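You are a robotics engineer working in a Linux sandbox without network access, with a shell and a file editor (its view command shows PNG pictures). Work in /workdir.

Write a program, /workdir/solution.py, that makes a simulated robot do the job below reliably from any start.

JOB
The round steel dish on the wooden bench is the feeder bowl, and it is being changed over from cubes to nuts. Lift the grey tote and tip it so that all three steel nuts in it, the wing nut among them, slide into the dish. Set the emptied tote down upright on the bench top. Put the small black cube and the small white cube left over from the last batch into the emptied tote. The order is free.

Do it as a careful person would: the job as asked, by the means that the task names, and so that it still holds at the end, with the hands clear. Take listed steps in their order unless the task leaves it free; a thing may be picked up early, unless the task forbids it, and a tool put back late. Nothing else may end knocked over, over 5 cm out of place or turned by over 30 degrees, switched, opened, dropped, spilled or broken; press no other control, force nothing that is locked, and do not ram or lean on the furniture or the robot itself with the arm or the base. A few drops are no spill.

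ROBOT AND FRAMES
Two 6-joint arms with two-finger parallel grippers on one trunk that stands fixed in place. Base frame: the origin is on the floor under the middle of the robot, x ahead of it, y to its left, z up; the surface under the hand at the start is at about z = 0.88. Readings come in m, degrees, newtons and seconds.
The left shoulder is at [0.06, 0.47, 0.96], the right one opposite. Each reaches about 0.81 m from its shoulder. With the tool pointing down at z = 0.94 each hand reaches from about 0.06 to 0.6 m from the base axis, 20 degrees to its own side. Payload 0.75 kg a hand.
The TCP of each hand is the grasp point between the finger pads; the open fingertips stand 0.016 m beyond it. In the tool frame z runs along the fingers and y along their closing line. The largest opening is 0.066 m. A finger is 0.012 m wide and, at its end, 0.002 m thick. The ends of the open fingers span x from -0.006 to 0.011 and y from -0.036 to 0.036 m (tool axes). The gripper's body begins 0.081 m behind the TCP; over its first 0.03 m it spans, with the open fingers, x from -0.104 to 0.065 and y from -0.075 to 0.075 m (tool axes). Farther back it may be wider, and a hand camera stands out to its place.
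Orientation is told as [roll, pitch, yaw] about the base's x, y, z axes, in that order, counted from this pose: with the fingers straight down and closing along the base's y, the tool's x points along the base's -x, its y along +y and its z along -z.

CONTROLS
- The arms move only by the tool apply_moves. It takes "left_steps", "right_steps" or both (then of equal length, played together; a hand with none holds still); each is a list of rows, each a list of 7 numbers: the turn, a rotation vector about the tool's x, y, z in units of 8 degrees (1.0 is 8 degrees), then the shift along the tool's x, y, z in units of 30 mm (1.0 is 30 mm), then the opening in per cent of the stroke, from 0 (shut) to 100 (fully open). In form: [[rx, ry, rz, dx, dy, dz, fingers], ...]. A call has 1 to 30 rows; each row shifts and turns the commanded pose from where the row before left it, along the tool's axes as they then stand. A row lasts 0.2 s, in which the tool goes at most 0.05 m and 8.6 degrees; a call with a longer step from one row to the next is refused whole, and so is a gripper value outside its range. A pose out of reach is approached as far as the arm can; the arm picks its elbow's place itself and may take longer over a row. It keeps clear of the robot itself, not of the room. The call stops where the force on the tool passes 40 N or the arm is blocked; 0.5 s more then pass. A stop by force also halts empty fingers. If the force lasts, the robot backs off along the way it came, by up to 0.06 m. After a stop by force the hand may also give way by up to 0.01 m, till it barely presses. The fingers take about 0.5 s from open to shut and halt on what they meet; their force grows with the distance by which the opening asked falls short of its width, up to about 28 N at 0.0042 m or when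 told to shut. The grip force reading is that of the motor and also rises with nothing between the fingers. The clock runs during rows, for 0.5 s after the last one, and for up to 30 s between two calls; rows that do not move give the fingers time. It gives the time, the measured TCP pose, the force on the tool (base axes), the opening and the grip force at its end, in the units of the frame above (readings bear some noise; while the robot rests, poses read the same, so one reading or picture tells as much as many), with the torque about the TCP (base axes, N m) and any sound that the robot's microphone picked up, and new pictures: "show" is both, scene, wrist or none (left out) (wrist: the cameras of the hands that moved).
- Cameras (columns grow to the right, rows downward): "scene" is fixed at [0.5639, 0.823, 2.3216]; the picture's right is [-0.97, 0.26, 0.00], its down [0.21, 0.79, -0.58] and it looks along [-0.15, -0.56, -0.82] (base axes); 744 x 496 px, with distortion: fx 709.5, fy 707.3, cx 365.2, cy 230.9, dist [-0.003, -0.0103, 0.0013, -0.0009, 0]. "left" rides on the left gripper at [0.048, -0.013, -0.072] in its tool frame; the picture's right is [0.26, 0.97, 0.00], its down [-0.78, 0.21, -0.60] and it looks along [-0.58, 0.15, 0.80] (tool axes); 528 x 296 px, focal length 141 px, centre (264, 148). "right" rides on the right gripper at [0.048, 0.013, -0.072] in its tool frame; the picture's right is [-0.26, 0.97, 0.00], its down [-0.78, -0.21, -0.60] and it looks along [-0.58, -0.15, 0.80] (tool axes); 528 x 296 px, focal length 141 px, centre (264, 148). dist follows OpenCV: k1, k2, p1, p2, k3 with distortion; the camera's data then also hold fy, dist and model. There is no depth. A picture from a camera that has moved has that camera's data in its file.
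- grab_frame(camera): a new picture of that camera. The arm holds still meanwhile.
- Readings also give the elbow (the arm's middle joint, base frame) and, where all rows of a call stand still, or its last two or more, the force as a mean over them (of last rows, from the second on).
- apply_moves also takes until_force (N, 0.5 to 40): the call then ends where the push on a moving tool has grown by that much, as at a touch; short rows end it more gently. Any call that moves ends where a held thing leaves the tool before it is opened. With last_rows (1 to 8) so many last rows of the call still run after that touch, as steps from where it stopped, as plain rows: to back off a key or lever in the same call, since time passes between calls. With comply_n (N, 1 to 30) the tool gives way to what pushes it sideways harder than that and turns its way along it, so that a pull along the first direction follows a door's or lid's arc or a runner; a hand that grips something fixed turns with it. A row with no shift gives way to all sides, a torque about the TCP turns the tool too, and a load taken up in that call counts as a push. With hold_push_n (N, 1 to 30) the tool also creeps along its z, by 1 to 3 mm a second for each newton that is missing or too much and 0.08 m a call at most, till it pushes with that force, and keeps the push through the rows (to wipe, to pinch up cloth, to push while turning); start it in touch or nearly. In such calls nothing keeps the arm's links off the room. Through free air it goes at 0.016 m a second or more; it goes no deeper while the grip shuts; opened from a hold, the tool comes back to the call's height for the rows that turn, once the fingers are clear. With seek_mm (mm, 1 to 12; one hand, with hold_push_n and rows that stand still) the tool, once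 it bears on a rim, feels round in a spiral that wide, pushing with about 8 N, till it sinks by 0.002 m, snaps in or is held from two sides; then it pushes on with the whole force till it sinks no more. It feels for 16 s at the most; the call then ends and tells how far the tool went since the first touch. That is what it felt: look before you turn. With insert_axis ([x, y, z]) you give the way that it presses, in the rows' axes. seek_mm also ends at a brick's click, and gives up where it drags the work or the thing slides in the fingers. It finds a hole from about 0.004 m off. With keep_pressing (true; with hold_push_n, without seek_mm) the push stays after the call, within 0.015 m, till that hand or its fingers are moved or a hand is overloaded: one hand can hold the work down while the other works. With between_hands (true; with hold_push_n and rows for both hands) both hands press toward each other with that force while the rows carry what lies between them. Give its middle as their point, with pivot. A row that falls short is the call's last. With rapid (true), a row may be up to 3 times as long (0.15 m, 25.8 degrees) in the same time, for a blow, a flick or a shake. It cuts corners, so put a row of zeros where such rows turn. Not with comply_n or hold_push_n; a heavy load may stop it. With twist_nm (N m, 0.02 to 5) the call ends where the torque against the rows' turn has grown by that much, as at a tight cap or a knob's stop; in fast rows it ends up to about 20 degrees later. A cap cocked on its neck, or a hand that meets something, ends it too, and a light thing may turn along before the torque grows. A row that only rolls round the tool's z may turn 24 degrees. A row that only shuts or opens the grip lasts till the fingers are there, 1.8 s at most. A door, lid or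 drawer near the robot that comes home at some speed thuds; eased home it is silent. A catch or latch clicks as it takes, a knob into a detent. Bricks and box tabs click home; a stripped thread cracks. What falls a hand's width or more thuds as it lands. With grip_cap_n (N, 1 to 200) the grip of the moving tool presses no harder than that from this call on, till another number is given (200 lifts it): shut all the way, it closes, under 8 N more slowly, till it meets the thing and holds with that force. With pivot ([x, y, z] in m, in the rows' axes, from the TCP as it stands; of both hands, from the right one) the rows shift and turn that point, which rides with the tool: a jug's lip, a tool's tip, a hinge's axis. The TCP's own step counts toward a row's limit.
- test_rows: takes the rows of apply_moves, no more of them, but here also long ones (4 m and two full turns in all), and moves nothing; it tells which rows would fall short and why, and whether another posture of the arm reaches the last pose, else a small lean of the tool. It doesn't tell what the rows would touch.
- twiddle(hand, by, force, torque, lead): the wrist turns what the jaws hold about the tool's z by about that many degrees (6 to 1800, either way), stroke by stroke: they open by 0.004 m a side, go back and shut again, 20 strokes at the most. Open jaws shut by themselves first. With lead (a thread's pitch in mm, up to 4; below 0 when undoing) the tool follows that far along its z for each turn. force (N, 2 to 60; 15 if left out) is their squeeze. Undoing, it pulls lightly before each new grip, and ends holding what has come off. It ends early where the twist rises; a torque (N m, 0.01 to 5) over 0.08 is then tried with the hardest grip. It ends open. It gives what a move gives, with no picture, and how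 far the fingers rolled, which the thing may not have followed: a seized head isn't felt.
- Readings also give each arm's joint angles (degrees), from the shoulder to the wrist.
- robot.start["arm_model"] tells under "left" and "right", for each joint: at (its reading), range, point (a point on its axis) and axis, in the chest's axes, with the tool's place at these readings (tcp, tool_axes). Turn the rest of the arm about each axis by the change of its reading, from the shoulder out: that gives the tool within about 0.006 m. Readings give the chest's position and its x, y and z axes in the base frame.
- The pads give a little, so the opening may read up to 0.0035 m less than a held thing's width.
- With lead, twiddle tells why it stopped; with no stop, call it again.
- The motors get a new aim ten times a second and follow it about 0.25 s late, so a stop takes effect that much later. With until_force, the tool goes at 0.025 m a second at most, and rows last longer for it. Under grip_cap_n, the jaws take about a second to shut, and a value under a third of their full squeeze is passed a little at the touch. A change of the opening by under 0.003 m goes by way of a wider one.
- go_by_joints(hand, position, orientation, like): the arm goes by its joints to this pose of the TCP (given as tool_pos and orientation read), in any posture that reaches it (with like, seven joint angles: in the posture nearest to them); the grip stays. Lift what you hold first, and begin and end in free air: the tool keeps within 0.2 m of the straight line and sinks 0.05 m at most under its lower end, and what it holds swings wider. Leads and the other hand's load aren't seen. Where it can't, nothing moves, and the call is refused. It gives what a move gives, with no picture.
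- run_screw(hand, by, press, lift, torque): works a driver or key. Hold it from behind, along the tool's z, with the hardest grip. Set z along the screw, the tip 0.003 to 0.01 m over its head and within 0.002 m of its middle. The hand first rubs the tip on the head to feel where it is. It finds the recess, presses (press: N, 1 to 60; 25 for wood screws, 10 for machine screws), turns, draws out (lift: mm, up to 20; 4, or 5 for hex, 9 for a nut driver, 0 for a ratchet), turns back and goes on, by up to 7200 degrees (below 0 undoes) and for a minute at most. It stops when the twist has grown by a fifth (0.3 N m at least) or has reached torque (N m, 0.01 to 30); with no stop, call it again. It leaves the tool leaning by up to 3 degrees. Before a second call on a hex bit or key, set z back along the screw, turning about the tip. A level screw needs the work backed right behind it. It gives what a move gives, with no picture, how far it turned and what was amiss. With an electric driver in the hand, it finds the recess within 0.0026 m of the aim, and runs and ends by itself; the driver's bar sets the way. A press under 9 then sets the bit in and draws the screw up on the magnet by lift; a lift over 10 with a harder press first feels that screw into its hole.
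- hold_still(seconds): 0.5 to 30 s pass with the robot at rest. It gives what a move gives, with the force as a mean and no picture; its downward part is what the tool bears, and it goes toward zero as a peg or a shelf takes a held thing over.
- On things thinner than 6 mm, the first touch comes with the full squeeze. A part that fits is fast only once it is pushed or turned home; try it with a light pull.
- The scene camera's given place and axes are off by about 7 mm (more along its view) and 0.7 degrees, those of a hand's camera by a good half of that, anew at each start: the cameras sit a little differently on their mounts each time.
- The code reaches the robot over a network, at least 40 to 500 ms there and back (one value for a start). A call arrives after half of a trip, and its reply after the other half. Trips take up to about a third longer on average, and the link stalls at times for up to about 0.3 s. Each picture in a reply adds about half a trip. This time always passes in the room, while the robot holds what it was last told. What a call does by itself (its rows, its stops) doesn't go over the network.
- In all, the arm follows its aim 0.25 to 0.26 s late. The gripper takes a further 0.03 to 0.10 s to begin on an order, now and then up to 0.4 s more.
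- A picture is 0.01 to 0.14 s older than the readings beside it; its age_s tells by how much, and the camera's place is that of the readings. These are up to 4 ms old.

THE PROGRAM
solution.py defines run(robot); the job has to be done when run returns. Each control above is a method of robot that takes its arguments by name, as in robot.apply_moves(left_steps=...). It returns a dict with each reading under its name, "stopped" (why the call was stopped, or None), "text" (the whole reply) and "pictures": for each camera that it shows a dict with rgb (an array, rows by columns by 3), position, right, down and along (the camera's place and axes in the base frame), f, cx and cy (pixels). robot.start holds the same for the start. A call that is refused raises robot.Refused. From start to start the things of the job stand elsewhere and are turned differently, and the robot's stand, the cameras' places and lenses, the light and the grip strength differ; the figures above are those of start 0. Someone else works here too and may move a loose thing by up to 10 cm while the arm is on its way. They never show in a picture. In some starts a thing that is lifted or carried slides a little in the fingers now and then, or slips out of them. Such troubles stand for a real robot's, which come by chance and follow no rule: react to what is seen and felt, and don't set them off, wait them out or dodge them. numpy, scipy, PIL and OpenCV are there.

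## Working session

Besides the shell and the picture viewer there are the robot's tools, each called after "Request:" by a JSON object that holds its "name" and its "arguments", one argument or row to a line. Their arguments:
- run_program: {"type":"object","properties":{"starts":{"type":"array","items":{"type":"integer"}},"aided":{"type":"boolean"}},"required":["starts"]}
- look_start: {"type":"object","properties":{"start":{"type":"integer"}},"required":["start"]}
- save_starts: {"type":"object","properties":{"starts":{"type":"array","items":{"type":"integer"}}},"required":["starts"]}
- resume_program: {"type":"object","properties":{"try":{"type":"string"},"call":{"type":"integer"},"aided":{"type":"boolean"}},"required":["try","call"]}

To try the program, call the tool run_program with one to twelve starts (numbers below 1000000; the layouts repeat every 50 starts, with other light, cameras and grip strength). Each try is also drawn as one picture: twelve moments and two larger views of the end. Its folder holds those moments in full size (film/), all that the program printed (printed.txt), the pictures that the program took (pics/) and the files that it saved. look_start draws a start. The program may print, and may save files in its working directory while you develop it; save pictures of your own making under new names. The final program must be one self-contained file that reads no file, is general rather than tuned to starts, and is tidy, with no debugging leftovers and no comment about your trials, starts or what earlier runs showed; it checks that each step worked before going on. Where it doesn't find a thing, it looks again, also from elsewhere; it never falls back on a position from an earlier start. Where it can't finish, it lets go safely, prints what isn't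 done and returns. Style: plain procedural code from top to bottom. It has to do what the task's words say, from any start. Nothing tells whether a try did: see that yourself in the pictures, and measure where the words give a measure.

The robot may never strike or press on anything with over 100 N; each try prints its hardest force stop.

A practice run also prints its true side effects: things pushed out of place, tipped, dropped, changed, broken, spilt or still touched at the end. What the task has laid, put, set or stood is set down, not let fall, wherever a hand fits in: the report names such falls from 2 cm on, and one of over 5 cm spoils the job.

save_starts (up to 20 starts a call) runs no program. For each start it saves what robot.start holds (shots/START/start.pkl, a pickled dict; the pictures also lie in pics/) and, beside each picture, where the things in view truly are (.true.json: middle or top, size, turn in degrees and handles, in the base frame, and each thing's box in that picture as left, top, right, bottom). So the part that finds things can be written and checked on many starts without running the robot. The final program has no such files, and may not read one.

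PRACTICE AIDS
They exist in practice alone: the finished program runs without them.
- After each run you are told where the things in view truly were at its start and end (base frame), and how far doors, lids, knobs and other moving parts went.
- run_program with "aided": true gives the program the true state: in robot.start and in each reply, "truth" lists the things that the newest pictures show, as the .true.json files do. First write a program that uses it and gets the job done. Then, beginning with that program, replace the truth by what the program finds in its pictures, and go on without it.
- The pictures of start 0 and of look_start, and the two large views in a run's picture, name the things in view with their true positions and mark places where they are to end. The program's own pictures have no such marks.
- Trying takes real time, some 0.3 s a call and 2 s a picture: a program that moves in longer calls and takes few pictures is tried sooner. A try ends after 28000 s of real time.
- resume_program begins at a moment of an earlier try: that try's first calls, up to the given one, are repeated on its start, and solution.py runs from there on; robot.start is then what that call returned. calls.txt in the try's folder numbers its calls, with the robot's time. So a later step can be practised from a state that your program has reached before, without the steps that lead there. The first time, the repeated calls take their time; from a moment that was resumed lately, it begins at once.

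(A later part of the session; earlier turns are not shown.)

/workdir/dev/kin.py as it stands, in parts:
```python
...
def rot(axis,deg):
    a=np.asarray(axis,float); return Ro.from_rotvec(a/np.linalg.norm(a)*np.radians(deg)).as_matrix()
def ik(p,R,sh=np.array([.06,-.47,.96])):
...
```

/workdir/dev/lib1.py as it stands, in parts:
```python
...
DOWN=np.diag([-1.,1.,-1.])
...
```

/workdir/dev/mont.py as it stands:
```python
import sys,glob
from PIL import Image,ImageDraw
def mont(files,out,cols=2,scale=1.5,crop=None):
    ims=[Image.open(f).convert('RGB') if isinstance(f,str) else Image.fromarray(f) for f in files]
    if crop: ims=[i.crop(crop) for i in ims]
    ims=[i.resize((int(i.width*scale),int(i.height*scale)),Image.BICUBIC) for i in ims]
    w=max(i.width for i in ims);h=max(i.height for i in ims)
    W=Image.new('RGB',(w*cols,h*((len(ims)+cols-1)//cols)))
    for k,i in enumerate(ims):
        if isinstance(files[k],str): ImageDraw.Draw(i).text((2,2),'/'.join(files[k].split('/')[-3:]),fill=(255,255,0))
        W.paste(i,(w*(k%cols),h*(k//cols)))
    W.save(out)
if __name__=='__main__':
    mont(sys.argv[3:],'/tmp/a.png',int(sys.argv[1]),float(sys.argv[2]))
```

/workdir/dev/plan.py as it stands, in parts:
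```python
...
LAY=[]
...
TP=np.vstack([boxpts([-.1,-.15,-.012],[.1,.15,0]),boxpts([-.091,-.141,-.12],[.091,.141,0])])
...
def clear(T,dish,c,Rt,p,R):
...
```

```bash
cd /workdir/dev; cat > fric.py <<'E'
import pickle,glob,sys
from kin import *
def jac(q,sh):
    q1,q2,_,q3,q4,q5,q6=q
    R1=rot(Z,q1);R2=R1@rot(Y,q2);e=sh+R2@[.06,0,.3];R3=R2@rot(Y,q3);w=e+R3@[0,0,.3]
    ax=[Z,R1[:,1],R1[:,1]];pt=[sh,sh,e]
    return np.array([np.cross(a,w-o) for a,o in zip(ax,pt)]).T,w
if __name__=='__main__':
  for d in sorted(glob.glob('../runs/00[67]*')):
    L=pickle.load(open(d+'/log.pkl','rb'));s=d[-8:]
    for t,r in L:
        q=np.array(r['right_joint angles']);J,p=jac(q,np.array([.06,-.47,.96]))
        if t in('survey','near','in','lift','w0','w1','w3','th84'): s+=f" {t}:{np.round(J.T@r['right_ft_force'],1)[1:]}{np.linalg.norm(r['right_ft_force']):.0f}"
    print(s)
E
python3 fric.py
```

```text
6_start0 survey:[ 1.7 -1.6]13 near:[-2.2 -1.8]6 in:[-2.1 -1.6]5 lift:[7.8 4.4]15 w0:[6.1 3.5]12 w1:[0.3 2.8]30 w3:[5.4 0. ]19 th84:[ 5.2 -0. ]17 th84:[0.4 4. ]19
_start12 survey:[ 1.9 -1.7]14 near:[-1.7 -1.5]5 in:[-2.1 -2. ]7 lift:[6.9 4.8]16 w0:[4.7 4.7]17 w1:[1.1 3.7]32 w3:[ 5.7 -0.2]21 th84:[ 3.9 -0.4]14 th84:[-0.4  3.9]19
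6_start3 survey:[ 1.9 -2. ]15 near:[-2.9 -1.7]6 in:[-2.9 -2. ]9 lift:[0.4 1.9]20 w0:[6.6 0.2]23 w1:[0.7 3.2]34 w3:[6. 0.]21 th84:[-0.   3.9]29 th84:[-0.2  3.6]29
6_start5 survey:[ 1.5 -1.6]12 near:[-1.9 -0.5]5 in:[-1.6 -1.3]5 lift:[7.1 4. ]14 w0:[7.1 4.4]15 w1:[2.5 3.6]22 w3:[5.4 0.2]18 th84:[0.6 3.6]19 th84:[0.3 3.8]21
6_start8 survey:[ 1.9 -1.6]13 near:[-2.3 -1.9]7 in:[-2.8 -2.2]7 lift:[7.7 4.4]15 w0:[6.4 4.2]14 w1:[4.7 3.3]35 w3:[ 5.2 -0.3]20 th84:[-0.2  0.4]3 th84:[-0.3  3.5]20
6_start9 survey:[ 1.4 -2.2]15 near:[-2.1 -2.3]9 in:[-2.5 -2.5]9 lift:[7.3 4.9]17 w0:[6.9 4.6]15 w1:[1.3 3.6]36 w3:[ 5.3 -0.7]22 th84:[ 5.3 -0.6]20 th84:[-0.2  4.3]23
_start14 survey:[ 2.1 -1.9]15 near:[-2.1  1.8]16 in:[3.  1.2]7 lift:[ 5.8 -0.3]20 w0:[1.2 4.4]22 w1:[1.1 4.2]27 w3:[ 5.3 -0.4]20 th84:[-0.4  1.5]9 th84:[0.  4.2]21
_start15 survey:[ 2.6 -1.4]15 near:[-2.5  1.2]23 in:[-2.2  1.3]25 lift:[ 0.6 -0. ]3 w0:[7.3 0.9]21 w1:[0.6 3.5]27 w3:[ 5.6 -0.1]19 th84:[0.2 3.8]28 th84:[-0.1  3.2]26
_start21 survey:[ 2.6 -1.7]16 near:[-1.8  2.3]20 in:[-2.5  1.8]19 lift:[7.7 2.6]17 w0:[6.4 4.7]16 w1:[0.5 3.9]30 w3:[ 5.1 -0.4]19 th84:[ 4.7 -0.8]18 th84:[-0.1  4.4]20
7_start3 survey:[ 1.9 -1.7]14 near:[-2.7  1.3]25 in:[-2.7  1.1]27 lift:[0.2 0.6]4 w0:[6.5 0.4]21 w1:[3.3 4.1]20 w3:[ 5.8 -0.1]20 th84:[0.2 3.8]27 th84:[0.1 3.6]27
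_start38 survey:[ 1.4 -2.2]15 near:[-2.   1.9]21 in:[-2.3  1.7]22 lift:[7.7 2.5]17 w0:[6.9 1.6]18 w1:[0.4 3.7]30 w3:[ 4.9 -0.6]19 th84:[0.2 0.5]2 th84:[-0.1 -1. ]4
_start47 survey:[ 2.1 -2. ]16 near:[-3.1  1.4]22 in:[-2.4  1.9]25 lift:[7.4 2.2]17 w0:[6.5 0.4]21 w1:[0.8 2.3]39 w3:[6.  0.3]34 th84:[-0.5 -0.1]11 th84:[1.8 4.5]23
```

```bash
cd /workdir; python3 - <<'E'
import pickle,glob,re,collections
seen=collections.Counter()
for d in sorted(glob.glob('runs/00[67]*')):
    L=pickle.load(open(d+'/log.pkl','rb'))
    for t,r in L:
        for l in r['text'].split('\n'):
            if not re.match(r'(t:|left_|right_|chest|stops so far|(left|right) joints allow)',l):
                seen[re.sub(r'[\d.]+','#',l)[:300]]+=1
for k,v in seen.items(): print(v,k)
L=pickle.load(open('runs/007_start47/log.pkl','rb'))
print([ (t,r['stopped'],r['text'][-300:]) for t,r in L if t=='w2'], L[3][1].keys())
E
sed -n 20,32p runs/007_start47/calls.txt | cut -c1-250
```

```text
9 stopped in row # (right hand): the force on the tool passed its limit at # N (the readings are from after the stop); the commanded pose is now the measured one
5 right hand out of reach, approached as far as the arm can: row # (row #: the arm is stretched; short by # m and # degrees)
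5 the right forearm leant on something, up to # N
2 stopped in row # (left hand): the force on the tool passed its limit at # N (the readings are from after the stop); the commanded pose is now the measured one
1 left hand out of reach, approached as far as the arm can: row # (row #: the arm can't take that pose from this posture; short by # m and # degrees)
2 stopped in row # (right hand): the arm was blocked; the commanded pose is now the measured one
1 left hand out of reach, approached as far as the arm can: row # (row #: joint #, # at its end (# is at the shoulder); short by # m and # degrees)
1 stopped in row # (left hand): the arm was blocked; the commanded pose is now the measured one
5 right hand out of reach, approached as far as the arm can: row # (row #: joint # at its end (# is at the shoulder); short by # m and # degrees)
17 hardest press of base, trunk or arm so far: # N
1 stopped in row # (right hand): the arm was blocked (forearm on something outside); the commanded pose is now the measured one
1 heard: thud
1 right hand out of reach, approached as far as the arm can: row # (row #: joint #, # at its end (# is at the shoulder); short by # m and # degrees)
[('w2', None, "approached as far as the arm can: row 1 (row 1: joint 5 at its end (1 is at the shoulder); short by 0.007 m and 3.0 degrees)\nright joints allow a turn about the tool's z of: [130.0, -210.0]\nchest position: [0.0002, -0.0001, 0.96]\nchest axes: [[1.0, 0.0, -0.0001], [0.0, 1.0, 0.0], [0.0001, 0.0, 1.0]]")] dict_keys(['stopped', 'text', 't', 'left_tool_pos', 'left_orientation', 'left_ft_force', 'left_moment', 'left_grip_width', 'left_grasp_force', 'left_joint angles', 'left_elbow', 'right_tool_pos', 'right_orientation', 'right_ft_force', 'right_moment', 'right_grip_width', 'right_grasp_force',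 'right_joint angles', 'right_elbow', "right joints allow a turn about the tool's z of", 'chest position', 'chest axes', 'truth', 'pictures'])
20 22.2 s grab_frame
21 25.3 s apply_moves
22 25.4 s grab_frame
23 25.7 s grab_frame
24 26.6 s apply_moves
25 26.8 s grab_frame
26 27.0 s grab_frame
27 29.2 s apply_moves
28 29.3 s grab_frame
29 29.6 s grab_frame
30 31.9 s apply_moves
31 32.8 s apply_moves
32 33.7 s apply_moves
```

```bash
cd /workdir; cat > /tmp/v2.py <<'E'
import pickle,sys
sys.path.insert(0,'dev')
from mont import mont
import cv2, numpy as np
ims=[]
for d in ('007_start21','007_start15'):
    L=pickle.load(open('runs/'+d+'/log.pkl','rb'))
    for t,r in L:
        if t in('lview','th114') and 'left' in r['pictures']:
            ims.append(np.ascontiguousarray(r['pictures']['left']['rgb'][::-1,::-1][60:260,130:400]))
mont(ims,'/tmp/a.png',3,2.4)
E
python3 /tmp/v2.py
```

```text
(no output)
```

View /tmp/a.png

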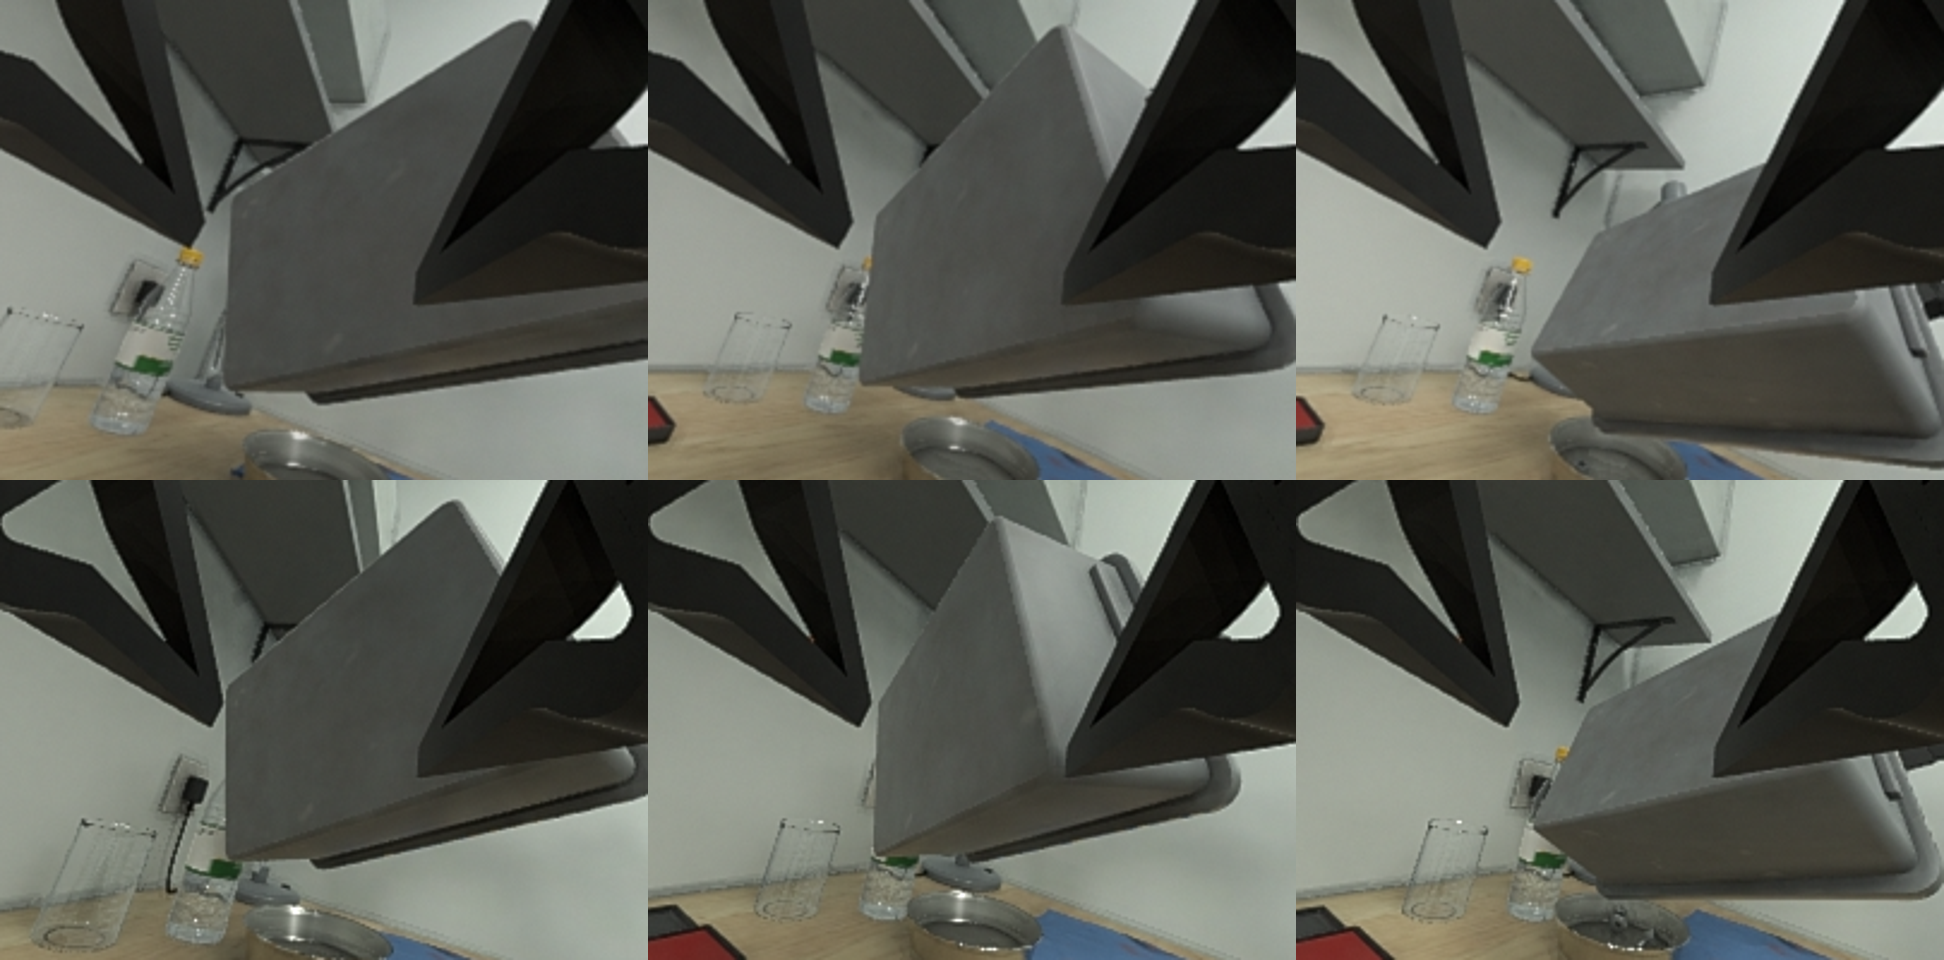

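```bash
cd /workdir; python3 - <<'E'
import pickle,glob,re,collections
import numpy as np
np.set_printoptions(precision=2,suppress=True,linewidth=200)
for d in sorted(glob.glob('runs/00[67]*')):
    L=pickle.load(open(d+'/log.pkl','rb'))
    print(d,[(t,k) for t,r in L for k in('leant','blocked','out of reach','passed its limit') if k in r['text']])
for d in ('006_start0','006_start12'):
    L=pickle.load(open('runs/'+d+'/log.pkl','rb'))
    for cam in('right','scene'):
      s=''
      for t,r in L:
        if cam in r['pictures'] and t in('start','survey','above','out','dish','cube_hi','cube_lo','cube_in','over','home'):
            l=np.log(r['pictures'][cam]['rgb'].reshape(-1,3)+4.);c=l[:,0]-l[:,2];b=l.mean(1)
            w=(c>.17)&(c<.6)&(b>4.3)
            s+=f" {t}:{np.median(b[w]):.2f}/{np.median(c[w]):.2f}/{w.mean():.2f}"
      print(d,cam,s)
E
```

```text
runs/006_start0 []
runs/006_start12 []
runs/006_start3 [('lift', 'passed its limit'), ('back', 'out of reach'), ('low', 'passed its limit'), ('down', 'out of reach'), ('out', 'out of reach'), ('place', 'passed its limit'), ('rel', 'passed its limit')]
runs/006_start5 [('out', 'out of reach')]
runs/006_start8 [('w1', 'leant'), ('w2', 'leant'), ('out', 'out of reach'), ('cube_in', 'passed its limit')]
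runs/006_start9 [('cube_in', 'passed its limit')]
runs/007_start14 []
runs/007_start15 [('lift', 'passed its limit')]
runs/007_start21 [('park', 'out of reach'), ('back', 'blocked')]
runs/007_start3 [('lift', 'passed its limit')]
runs/007_start38 [('park', 'out of reach'), ('th84', 'blocked')]
runs/007_start47 [('w1', 'out of reach'), ('w2', 'out of reach'), ('th95', 'passed its limit'), ('th102', 'passed its limit'), ('th106', 'passed its limit'), ('th110', 'leant'), ('th114', 'leant'), ('th114', 'blocked'), ('th118', 'leant'), ('th118', 'blocked'), ('b0', 'out of reach'), ('back', 'out of reach'), ('out', 'out of reach'), ('survey2', 'out of reach')]
006_start0 right  start:5.05/0.37/0.20 survey:4.97/0.37/0.14 above:5.09/0.35/0.08 out:5.04/0.35/0.10 dish:4.85/0.39/0.11 cube_hi:5.03/0.38/0.31 cube_lo:4.81/0.40/0.36 cube_in:4.56/0.40/0.28 over:4.88/0.37/0.04
006_start0 scene  start:4.81/0.42/0.12 survey:4.84/0.42/0.13 above:4.84/0.42/0.13 out:4.83/0.42/0.13 cube_hi:4.83/0.42/0.13 home:4.83/0.42/0.13 cube_hi:4.78/0.42/0.13 home:4.82/0.43/0.13
006_start12 right  start:5.23/0.26/0.20 survey:5.14/0.26/0.12 above:5.31/0.24/0.07 out:5.28/0.25/0.08 dish:5.10/0.28/0.11 cube_hi:5.18/0.26/0.17 cube_lo:5.13/0.25/0.22 cube_in:4.86/0.26/0.31 over:5.09/0.27/0.04
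006_start12 scene  start:5.00/0.29/0.19 survey:5.02/0.29/0.21 above:5.02/0.29/0.20 out:5.02/0.29/0.21 cube_hi:5.03/0.29/0.21 home:5.02/0.29/0.21 cube_hi:4.99/0.29/0.20 home:5.02/0.29/0.21
```

```bash
cd /workdir; python3 - <<'E'
import pickle,glob,re,collections
import numpy as np
np.set_printoptions(precision=3,suppress=True,linewidth=200)
for d,tags in (('006_start8',('w1','w2')),('007_start21',('back',)),('007_start38',('th84',))):
    L=pickle.load(open('runs/'+d+'/log.pkl','rb'))
    for t,r in L:
        if t in tags:
            print(d,t,r['right_tool_pos'],r['right_joint angles'],r['right_elbow'],'L',r['left_tool_pos'],r['left_joint angles'],[l for l in r['text'].split('\n') if re.search('leant|blocked|hardest',l)])
E
python3 dev/mont.py 2 1 runs/006_start8/pics/02[1-8]_scene.png
```

```text
006_start8 w1 [0.3853, -0.1491, 1.1934] [40.5, 28.1, 0.0, 22.4, 11.0, 120.1, 56.5] [0.2078, -0.3443, 1.1977] L [0.0999, 0.2004, 1.1181] [82.2, -15.1, 0.0, 95.0, -0.9, 100.7, 2.2] ['the right forearm leant on something, up to 14 N']
006_start8 w2 [0.4356, -0.1725, 1.2006] [25.3, 17.7, 0.0, 45.9, 33.1, 97.6, 77.5] [0.1959, -0.4089, 1.2271] L [0.0999, 0.2003, 1.118] [82.2, -15.1, 0.0, 95.0, -0.9, 100.7, 2.2] ['the right forearm leant on something, up to 13 N']
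007_start21 back [0.3283, -0.0684, 1.0453] [57.6, 9.6, 0.0, 83.4, -3.6, 65.1, -7.0] [0.1214, -0.3742, 1.2446] L [0.3339, -0.006, 1.0925] [58.6, 3.4, 0.0, 105.2, 74.1, 4.3, -74.4] ['stopped in row 10 (right hand): the arm was blocked; the commanded pose is now the measured one']
007_start38 th84 [0.4344, -0.1221, 1.1963] [34.2, -4.5, 0.0, 93.6, 45.9, 32.5, 55.1] [0.0901, -0.4474, 1.2645] L [0.0982, 0.2012, 1.117] [82.4, -15.4, 0.0, 95.4, -0.7, 100.5, 2.6] []
007_start38 th84 [0.4116, -0.2319, 1.1645] [14.2, -13.5, 0.0, 127.1, 116.7, 54.0, -9.0] [0.0469, -0.4721, 1.2667] L [0.3084, 0.0611, 1.0836] [59.0, -8.7, 0.0, 119.0, 167.8, -3.0, -168.9] ['stopped in row 4 (left hand): the arm was blocked; the commanded pose is now the measured one']
```

View /tmp/a.png

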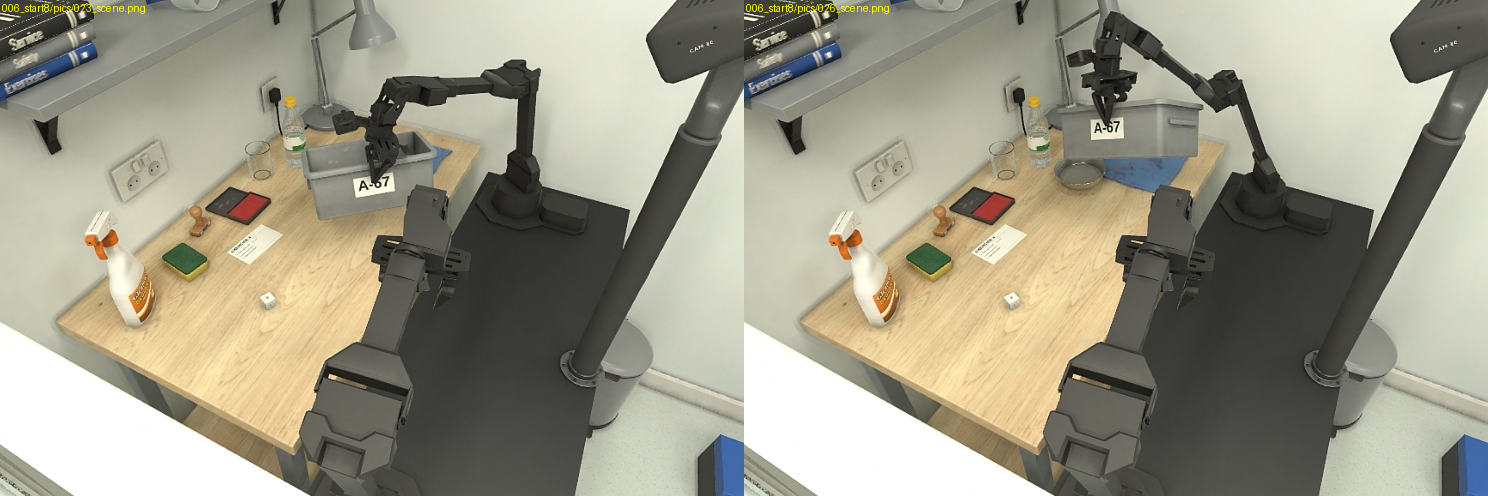

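```bash
cd /workdir; cat dev/plan.py; for s in 21 14 38 3; do grep -A1 -E "^(th84|th102|th114|th132)" runs/007_start$s/out.txt | grep -E "inhand" | cut -c1-75; grep -E "^(th102|th132)" runs/007_start$s/out.txt | sed 's/.* q /q /'; grep "nuts rel" runs/007_start$s/out.txt; done
```

```text
from kin import *
import json,itertools
LAY=[]
for s in range(50):
    T=json.load(open(f'../shots/{s}/pics/000_scene.true.json'))['things']
    g=lambda n:[np.array(t['centre']) for t in T if t['name']==n]
    LAY.append((g('grey tote')[0][:2],g('steel parts dish')[0][:2]))
def boxpts(lo,hi,st=0.012):
    ax=[np.linspace(l,h,max(2,int((h-l)/st)+1)) for l,h in zip(lo,hi)]
    P=np.stack(np.meshgrid(*ax,indexing='ij'),-1).reshape(-1,3)
    return P[(np.isclose(P,lo)|np.isclose(P,hi)).any(1)]
TP=np.vstack([boxpts([-.1,-.15,-.012],[.1,.15,0]),boxpts([-.091,-.141,-.12],[.091,.141,0])])
HP=np.vstack([boxpts([-.112,-.023,-.14],[-.06,.023,-.09]),boxpts([-.06,-.055,-.14],[.04,.055,-.07]),boxpts([.04,0,-.1],[.066,.026,-.068]),boxpts([-.035,-.035,-.235],[.035,.035,-.14])])
def cyl(P,c,r,z0,z1):
    a=np.hypot(P[:,0]-c[0],P[:,1]-c[1])-r; b=np.maximum(z0-P[:,2],P[:,2]-z1)
    return (np.hypot(np.maximum(a,0),np.maximum(b,0))+np.minimum(np.maximum(a,b),0)).min()
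def clear(T,dish,c,Rt,p,R):
    q,w=ik(p,R)
    if np.isnan(q[0]): return None,q
    F=rot(Z,q[0])@rot(Y,q[1]+q[2])
    fa=w-np.outer(np.linspace(0,.3,16),F[:,2])
    tp=c+TP@Rt.T; hp=p+HP@R.T; A=np.vstack([tp,hp])
    o={}
    o['bottle']=min(cyl(A,T+[.28,-.32],.034,.88,1.04),cyl(A,T+[.28,-.32],.017,.88,1.096))
    o['glass']=cyl(A,T+[.335,-.215],.04,.88,.98)
    o['lamp']=min(cyl(A,T+[.115,-.5],.06,1.2,1.35),cyl(fa,T+[.115,-.5],.06,1.2,1.35)-.03)
    o['dish']=cyl(A,dish,.075,.88,.922)
    o['wall']=A[:,1].min()-(T[1]-.664)
    o['bench']=min(hp[:,2].min()-.88,1)
    l=(fa-c)@Rt; d=np.maximum(np.maximum(np.array([-.1,-.15,-.12])-l,l-np.array([.1,.15,0])),0)
    o['arm']=np.linalg.norm(d,axis=1).min()-.028
    return o,q
if __name__=='__main__':
  for lam,yw,daz,ph in itertools.product((20,28),(90,-90),(-105,-120,-135),(15,25)):
    G=rot(X,lam)@rot(Z,yw)@DOWN; gp=np.array([-.094,0,0])+G[:,2]*0.035; lip=np.array([.088,.138,0])
    m={};Q=[]
    for T,dish in LAY:
        for th in (85,95,110,125,140):
            Rt=rot(Z,daz)@rot(Y,th)@rot(Z,-ph)
            z=np.interp(th,[85,95,110,140],[.975,.96,.945,.94])
            c=np.array([*dish,z])-Rt@lip-0.015*rot(Z,daz)@X
            o,q=clear(T,dish,c,Rt,c+Rt@gp,Rt@G);Q.append(q)
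            if o:
                for k in o: m[k]=min(m.get(k,9),o[k])
    Q=np.array(Q);Q[:,3]%=360
    print(lam,yw,daz,ph,{k:int(v*1000) for k,v in m.items()},np.round(Q.min(0)[2:5]),np.round(Q.max(0)[2:5]))
      inhand [4.2 6.1 0. ] [-95.  -1. -36.] lip [ 0.475 -0.295  0.985] nuts
      inhand [ 3.4  7.3 -0. ] [-94.   3. -35.] lip [ 0.477 -0.299  0.952] n
      inhand [ 2.7  7.3 -0.7] [-94.   1. -35.] lip [ 0.478 -0.298  0.949] n
      inhand [ 3.3  8.  -1.6] [-95.   0. -36.] lip [ 0.475 -0.301  0.937] n
      inhand [4.4 6.5 0. ] [-94.  -1. -36.] lip [ 0.477 -0.31   0.995] nuts
q [  7. -22.   0. 128. 105.  44.   0.]
q [-14. -11.   0. 150. 128.  93. -25.]
nuts rel dish [array([-32.,  13.,  19.]), array([ -0., -43.,  23.]), array([  8., -51.,  20.])]
      inhand [1.4 8.6 0.7] [-87.  -1. -48.] lip [ 0.547 -0.326  0.982] nuts
      inhand [1.6 7.9 0.3] [-90.  -0. -49.] lip [ 0.548 -0.317  0.952] nuts
      inhand [2.2 8.1 0.4] [-91.   0. -50.] lip [ 0.548 -0.316  0.945] nuts
      inhand [ 1.6  7.5 -0.1] [-91.  -1. -49.] lip [ 0.552 -0.316  0.938] n
      inhand [1.5 8.5 0.7] [-88.   1. -49.] lip [ 0.555 -0.316  1.   ] nuts
q [  9. -10.   0. 115. 105.  36.   1.]
q [ -8.  -3.   0. 139. 136.  84. -26.]
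nuts rel dish [array([-25.,  -4.,  18.]), array([42., 22., 21.]), array([37., 14., 18.])]
      inhand [2.9 7.9 0.8] [-89.  -1. -39.] lip [ 0.485 -0.201  0.988] nuts
      inhand [3.2 8.6 0.4] [-87.  -2. -42.] lip [ 0.482 -0.2    0.951] nuts
      inhand [3.5 9.1 1. ] [-86.  -1. -41.] lip [ 0.483 -0.197  0.95 ] nuts
      inhand [3.6 8.4 1.4] [-84.  -2. -40.] lip [ 0.484 -0.199  0.939] nuts
      inhand [3.7 8.8 1. ] [-86.  -1. -41.] lip [ 0.481 -0.205  0.951] nuts
q [ 22. -12.   0. 118. 104.  39.   2.]
q [  5.  -3.   0. 141. 132.  88. -25.]
nuts rel dish [array([10., 18., 18.]), array([24., -1., 19.]), array([ 2., 54., 22.])]
      inhand [15.   5.1  6.9] [-96.   3. -34.] lip [ 0.614 -0.218  0.987] n
      inhand [14.2  3.1  6.3] [-100.    4.  -34.] lip [ 0.607 -0.225  0.951
      inhand [13.6  3.8  5.5] [-103.    5.  -35.] lip [ 0.61  -0.221  0.955
      inhand [13.5  3.4  4.1] [-105.    7.  -35.] lip [ 0.608 -0.221  0.939
      inhand [15.5  5.   6.9] [-96.   4. -35.] lip [ 0.624 -0.228  1.017] n
q [ 11.  12.   0.  92. 104.  54.  10.]
q [  1.  18.   0. 114. 135.  93. -20.]
nuts rel dish [array([-40.,  37.,  24.]), array([ 4.,  7., 20.])]
```

```bash
cd /workdir/dev; cat > plan3.py <<'E'
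from plan import *
import plan
rng=np.random.default_rng(0)
def fk(q,sh=np.array([.06,-.47,.96])):
    R2=rot(Z,q[0])@rot(Y,q[1]);e=sh+R2@[.06,0,.3];R3=R2@rot(Y,q[2]);w=e+R3@[0,0,.3]
    R=R3@rot(Z,q[3])@rot(Y,q[4])@rot(Z,q[5]);return w+.2*R[:,2],R,e,w
def ori(daz,th,ph): return rot(Z,daz)@rot(Y,th)@rot(Z,-ph)
G0=rot(X,24)@rot(Z,90)@DOWN; G=rot(X,4)@rot(Y,8)@G0; gp=np.array([-.09,0,-.039]); lip=np.array([.088,.138,0])
TPs=TP[::3]
def way(T,dish,ST):
    p=np.array([*T,1.0])+gp
    W=[(p,G0),(p+[-.015,-.02,.09],G)]+[(np.array(c),ori(*o)@G) for c,o in ST]
    daz=np.degrees(np.arctan2(dish[1]+.47,dish[0]-.06))-134
    for th,z in((84,1.0),(95,.958),(110,.942),(132,.938),(145,.94)):
        Rt=ori(daz,th,22);W.append((np.array([*dish,z])-0.025*rot(Z,daz)@X+Rt@(gp-lip),Rt@G))
    return W
def ev(ST):
  res={}
  for T,dish in LAY:
    W=way(T,dish,ST);Q=[ik(*w)[0] for w in W]
    for k in range(len(W)-1):
        for t in(.25,.5,.75,1):
            q=Q[k]*(1-t)+Q[k+1]*t;p,R,e,w=fk(q)
            Rt=R@(rot(X,rng.uniform(-2,16))@rot(Y,rng.uniform(4,14))@G0).T if k<=len(ST)+1 else R@G.T
            c=p-Rt@gp
            o,_=clear(T,dish,c,Rt,p,R)
            ua=e+np.outer(np.linspace(0,1,10),[.06,-.47,.96]-e);l=(ua-c)@Rt
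            o['upper']=np.linalg.norm(np.maximum(np.maximum(np.array([-.1,-.15,-.12])-l,l-np.array([.1,.15,0])),0),axis=1).min()-.04
            o['low']=(c+TPs@Rt.T)[:,2].min()-.88
            m=res.setdefault(k,({},[]));m[1].append(q)
            for n in o: m[0][n]=min(m[0].get(n,9),o[n])
  for k,(m,Q) in res.items():
    Q=np.array(Q);print(k,{n:int(v*1000) for n,v in m.items() if v<.1},np.round(Q.min(0)[1:5]),np.round(Q.max(0)[1:5]))
if __name__=='__main__':
  ev([([.35,-.12,1.11],(-40,0,0)),([.41,-.16,1.16],(-90,25,10)),([.44,-.19,1.23],(-98,60,25)),([.45,-.2,1.235],(-98,76,42))])
E
python3 plan3.py
```

```text
0 {'dish': 24, 'arm': 63, 'low': -9} [11. 40. 16. 60.] [40. 88. 26. 85.]
1 {'dish': 49, 'arm': 71, 'low': 73} [ 0. 51. 10. 67.] [28. 85. 22. 81.]
2 {'bottle': 88, 'lamp': 72, 'dish': 50, 'arm': 73, 'low': 91} [-3. 83. -1. 61.] [-0. 84.  7. 66.]
3 {'lamp': 70, 'dish': 46, 'arm': 81, 'low': 88} [-9. 84.  5. 47.] [-4. 86. 22. 57.]
4 {'lamp': 51, 'dish': 65, 'arm': 81} [-9. 87. 26. 46.] [-9. 88. 39. 47.]
5 {'bottle': 58, 'glass': 91, 'lamp': 52, 'dish': 56, 'arm': 81, 'low': 98} [-23.  74.  41.   7.] [ 15. 116.  64.  38.]
6 {'bottle': 44, 'glass': 83, 'lamp': 57, 'dish': 19, 'low': 61} [-27.  79.  69.  11.] [ 13. 133. 143.  23.]
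7 {'bottle': 44, 'glass': 88, 'lamp': 60, 'dish': 4, 'low': 50} [-30.  98. 139.  27.] [  9. 147. 154.  50.]
8 {'bottle': 44, 'glass': 94, 'lamp': 70, 'dish': -5, 'bench': 76, 'arm': 70, 'low': 42} [-26. 113. 150.  55.] [ 14. 161. 163.  93.]
9 {'bottle': 48, 'lamp': 83, 'dish': 3, 'bench': 20, 'arm': 16, 'upper': 43, 'low': 52} [-11. 123. 153.  87.] [ 23. 164. 168. 123.]
```

```bash
cd /workdir/dev; sed -i 's/G=rot(X,4)@rot(Y,8)@G0/G=rot(X,-4)@rot(Y,-8)@G0/; s/rot(X,rng.uniform(-2,16))@rot(Y,rng.uniform(4,14))/rot(X,-rng.uniform(-2,16))@rot(Y,-rng.uniform(4,14))/' plan3.py; python3 plan3.py
```

```text
0 {'dish': 27, 'low': -34} [ 8. 42.  3. 59.] [40. 88. 16. 82.]
1 {'dish': 26, 'arm': 91, 'low': 67} [ 6. 51. -9. 70.] [28. 82.  3. 81.]
2 {'bottle': 88, 'lamp': 68, 'dish': 62, 'arm': 91} [ 7. 62. -7. 81.] [ 9. 72. -3. 86.]
3 {'lamp': 54, 'dish': 50, 'low': 89} [ 1. 63.  4. 73.] [ 7. 67. 26. 83.]
4 {'lamp': 27, 'dish': 65} [ 1. 69. 31. 70.] [ 1. 73. 45. 72.]
5 {'bottle': 51, 'glass': 94, 'lamp': 35, 'dish': 55, 'low': 98} [-19.  57.  41.  35.] [ 21. 106.  48.  63.]
6 {'bottle': 44, 'glass': 83, 'lamp': 19, 'dish': 20, 'low': 63} [-25.  64.  51.  33.] [ 19. 124.  89.  40.]
7 {'bottle': 45, 'glass': 90, 'lamp': 24, 'dish': 0, 'low': 45} [-27.  88.  91.  37.] [ 11. 139. 119.  56.]
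8 {'bottle': 46, 'lamp': 47, 'dish': -12, 'wall': 88, 'bench': 98, 'arm': 81, 'low': 35} [-24. 106. 116.  55.] [ 14. 154. 139.  96.]
9 {'bottle': 48, 'lamp': 83, 'dish': 2, 'wall': 76, 'bench': 32, 'arm': 52, 'upper': 54, 'low': 50} [-10. 118. 123.  85.] [ 23. 157. 145. 119.]
```

```bash
cd /workdir/dev; cat > plan4.py <<'E'
from plan3 import *
for k,off,ph in((1,-134,22),(1,-126,22),(1,-118,22),(.5,-120,22),(.5,-112,22),(0,-105,22),(0,-97,22),(1,-126,28),(1,-126,16)):
    m={};Q=[]
    for T,dish in LAY:
        daz=k*np.degrees(np.arctan2(dish[1]+.47,dish[0]-.06))+off
        for th,z in((84,1.01),(95,.958),(102,.95),(110,.942),(120,.94),(132,.938)):
            Rt=ori(daz,th,ph);p=np.array([*dish,z])-0.025*rot(Z,daz)@X+Rt@(gp-lip);R=Rt@G;c=p-Rt@gp
            o,q=clear(T,dish,c,Rt,p,R);Q.append(q);_,_,e,w=fk(q)
            L=lambda A:cyl(A,T+[.115,-.5],.06,1.2,1.35)
            o['l_tote']=L(c+TP@Rt.T);o['l_hand']=L(p+HP@R.T);o['l_fore']=L(e+np.outer(np.linspace(0,1,15),w-e))-.03
            for n in o: m[n]=min(m.get(n,9),o[n])
    Q=np.array(Q);print(k,off,ph,{n:int(v*1000) for n,v in m.items() if v<.12 and n!='lamp'},np.round(Q.min(0)[1:5]),np.round(Q.max(0)[1:5]))
E
python3 plan4.py; cd ..; python3 - <<'E'
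import sys;sys.path.insert(0,'dev')
from mont import mont
import pickle,numpy as np
ims=[]
for d,t,box in(('007_start14','th102',0),('007_start21','th102',0),('007_start38','th102',0),('006_start9','th102',0)):
    L=pickle.load(open('runs/'+d+'/log.pkl','rb'))
    ims+=[r['pictures']['scene']['rgb'][:330,100:600] for tt,r in L if tt==t]
mont(ims,'/tmp/a.png',2,1.6)
E
```

```text
1 -134 22 {'bottle': 44, 'glass': 83, 'dish': 4, 'wall': 88, 'bench': 98, 'arm': 81, 'l_tote': 99, 'l_hand': 19, 'l_fore': 75} [-27.  55.  39.  33.] [ 21. 154. 139.  96.]
1 -126 22 {'bottle': 37, 'glass': 101, 'dish': 4, 'wall': 62, 'bench': 98, 'arm': 61, 'l_tote': 92, 'l_hand': 10, 'l_fore': 50} [-24.  55.  49.  45.] [ 21. 147. 130. 103.]
1 -118 22 {'bottle': 26, 'glass': 111, 'dish': 4, 'wall': 42, 'bench': 98, 'arm': 44, 'l_tote': 83, 'l_hand': -3, 'l_fore': 25} [-20.  53.  56.  55.] [ 23. 139. 123. 108.]
0.5 -120 22 {'bottle': 44, 'glass': 92, 'dish': 4, 'wall': 74, 'bench': 98, 'arm': 70, 'l_tote': 96, 'l_hand': 17, 'l_fore': 63} [-26.  55.  41.  32.] [ 21. 151. 138.  99.]
0.5 -112 22 {'bottle': 38, 'glass': 109, 'dish': 4, 'wall': 51, 'bench': 98, 'arm': 53, 'l_tote': 88, 'l_hand': 3, 'l_fore': 38} [-22.  55.  50.  44.] [ 21. 144. 129. 105.]
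0 -105 22 {'bottle': 44, 'glass': 102, 'dish': 4, 'wall': 59, 'bench': 98, 'arm': 55, 'l_tote': 91, 'l_hand': 8, 'l_fore': 48} [-24.  55.  42.  32.] [ 21. 147. 137. 104.]
0 -97 22 {'bottle': 37, 'glass': 111, 'dish': 4, 'wall': 40, 'bench': 98, 'arm': 39, 'l_tote': 82, 'l_hand': -4, 'l_fore': 24} [-20.  54.  51.  44.] [ 22. 139. 128. 110.]
1 -126 28 {'bottle': 19, 'glass': 95, 'dish': 3, 'wall': 49, 'bench': 106, 'arm': 55, 'l_tote': 77, 'l_hand': -5, 'l_fore': 20} [-19.  39.  46.  49.] [ 30. 141. 126. 102.]
1 -126 16 {'bottle': 54, 'glass': 106, 'dish': 4, 'wall': 77, 'bench': 89, 'arm': 70, 'l_tote': 103, 'l_hand': 22, 'l_fore': 80} [-28.  67.  52.  40.] [ 16. 153. 134. 103.]
```

View /tmp/a.png

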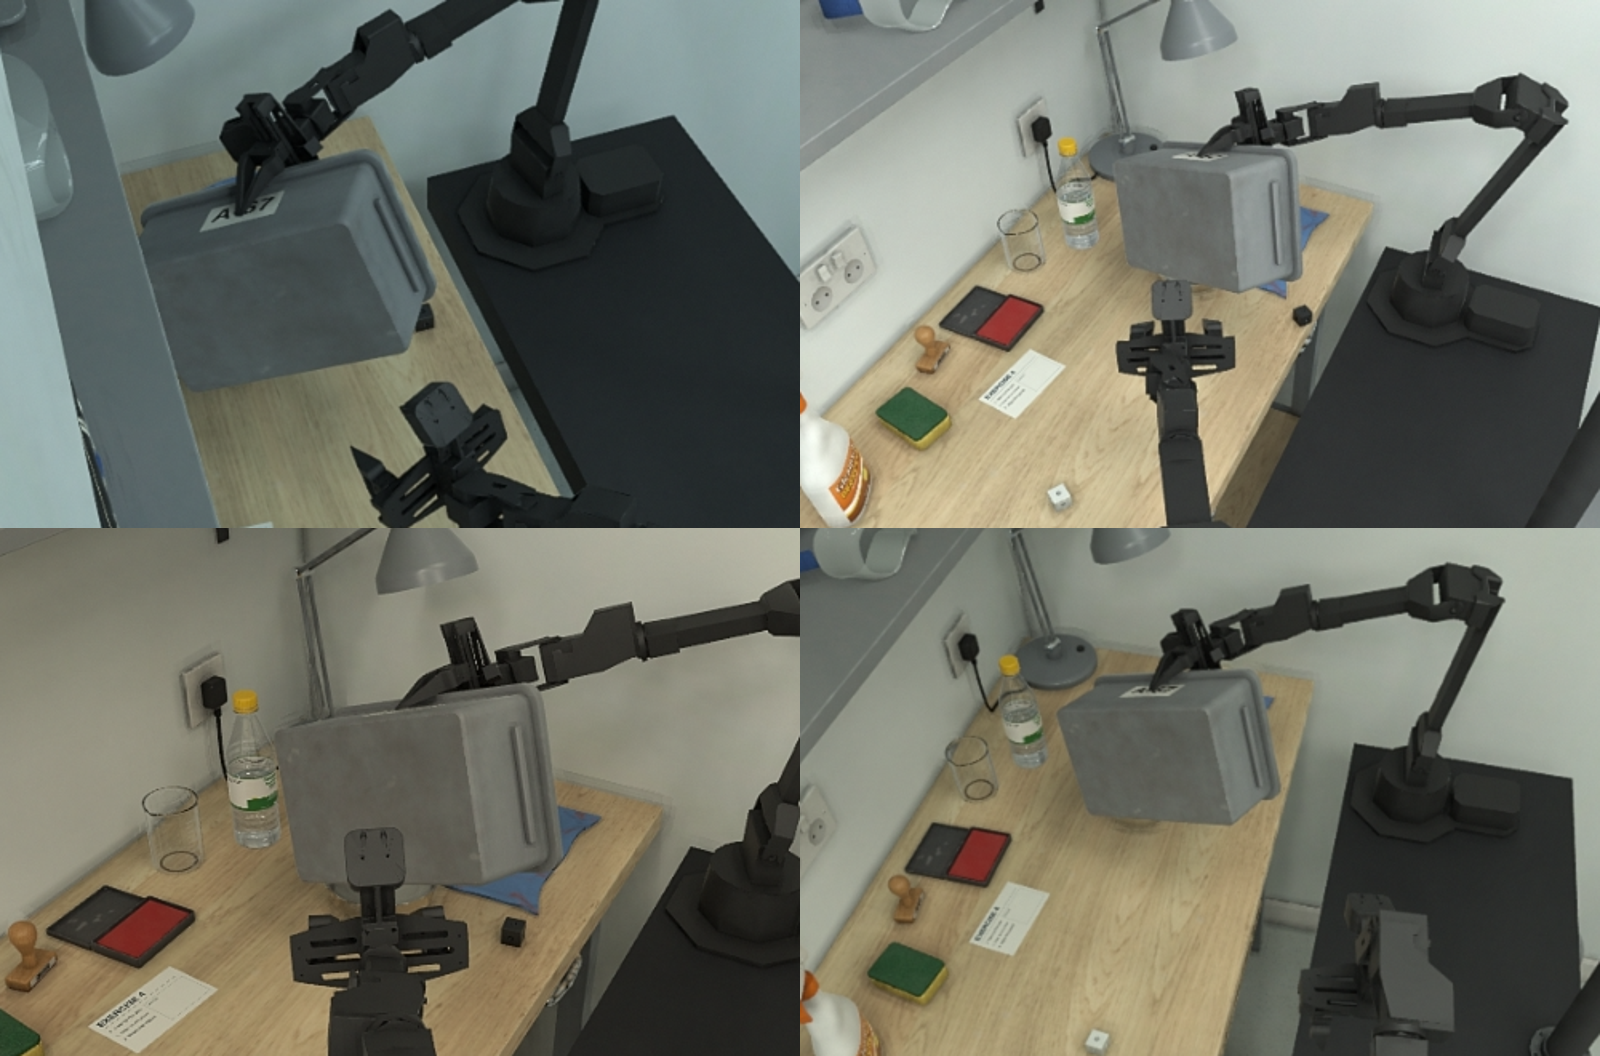

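```bash
cd /workdir; python3 - <<'E'
import sys;sys.path.insert(0,'dev')
from mont import mont
import pickle,numpy as np
ims=[]
def g(d,t,c,k=0):
    L=pickle.load(open('runs/'+d+'/log.pkl','rb'))
    return [r['pictures'][c]['rgb'] for tt,r in L if tt==t and c in r['pictures']][k]
ims=[g('006_start9','survey','right')[:160,200:480],g('006_start12','dish','right')[:160,120:400],g('006_start9','near','right')[40:200,100:380],g('006_start9','over','left')[:160,120:400],g('007_start38','survey','scene')[185:345,160:440],g('007_start21','survey','scene')[150:310,180:460]]
mont([np.ascontiguousarray(i) for i in ims],'/tmp/a.png',2,3.2)
E
```

```text
(no output)
```

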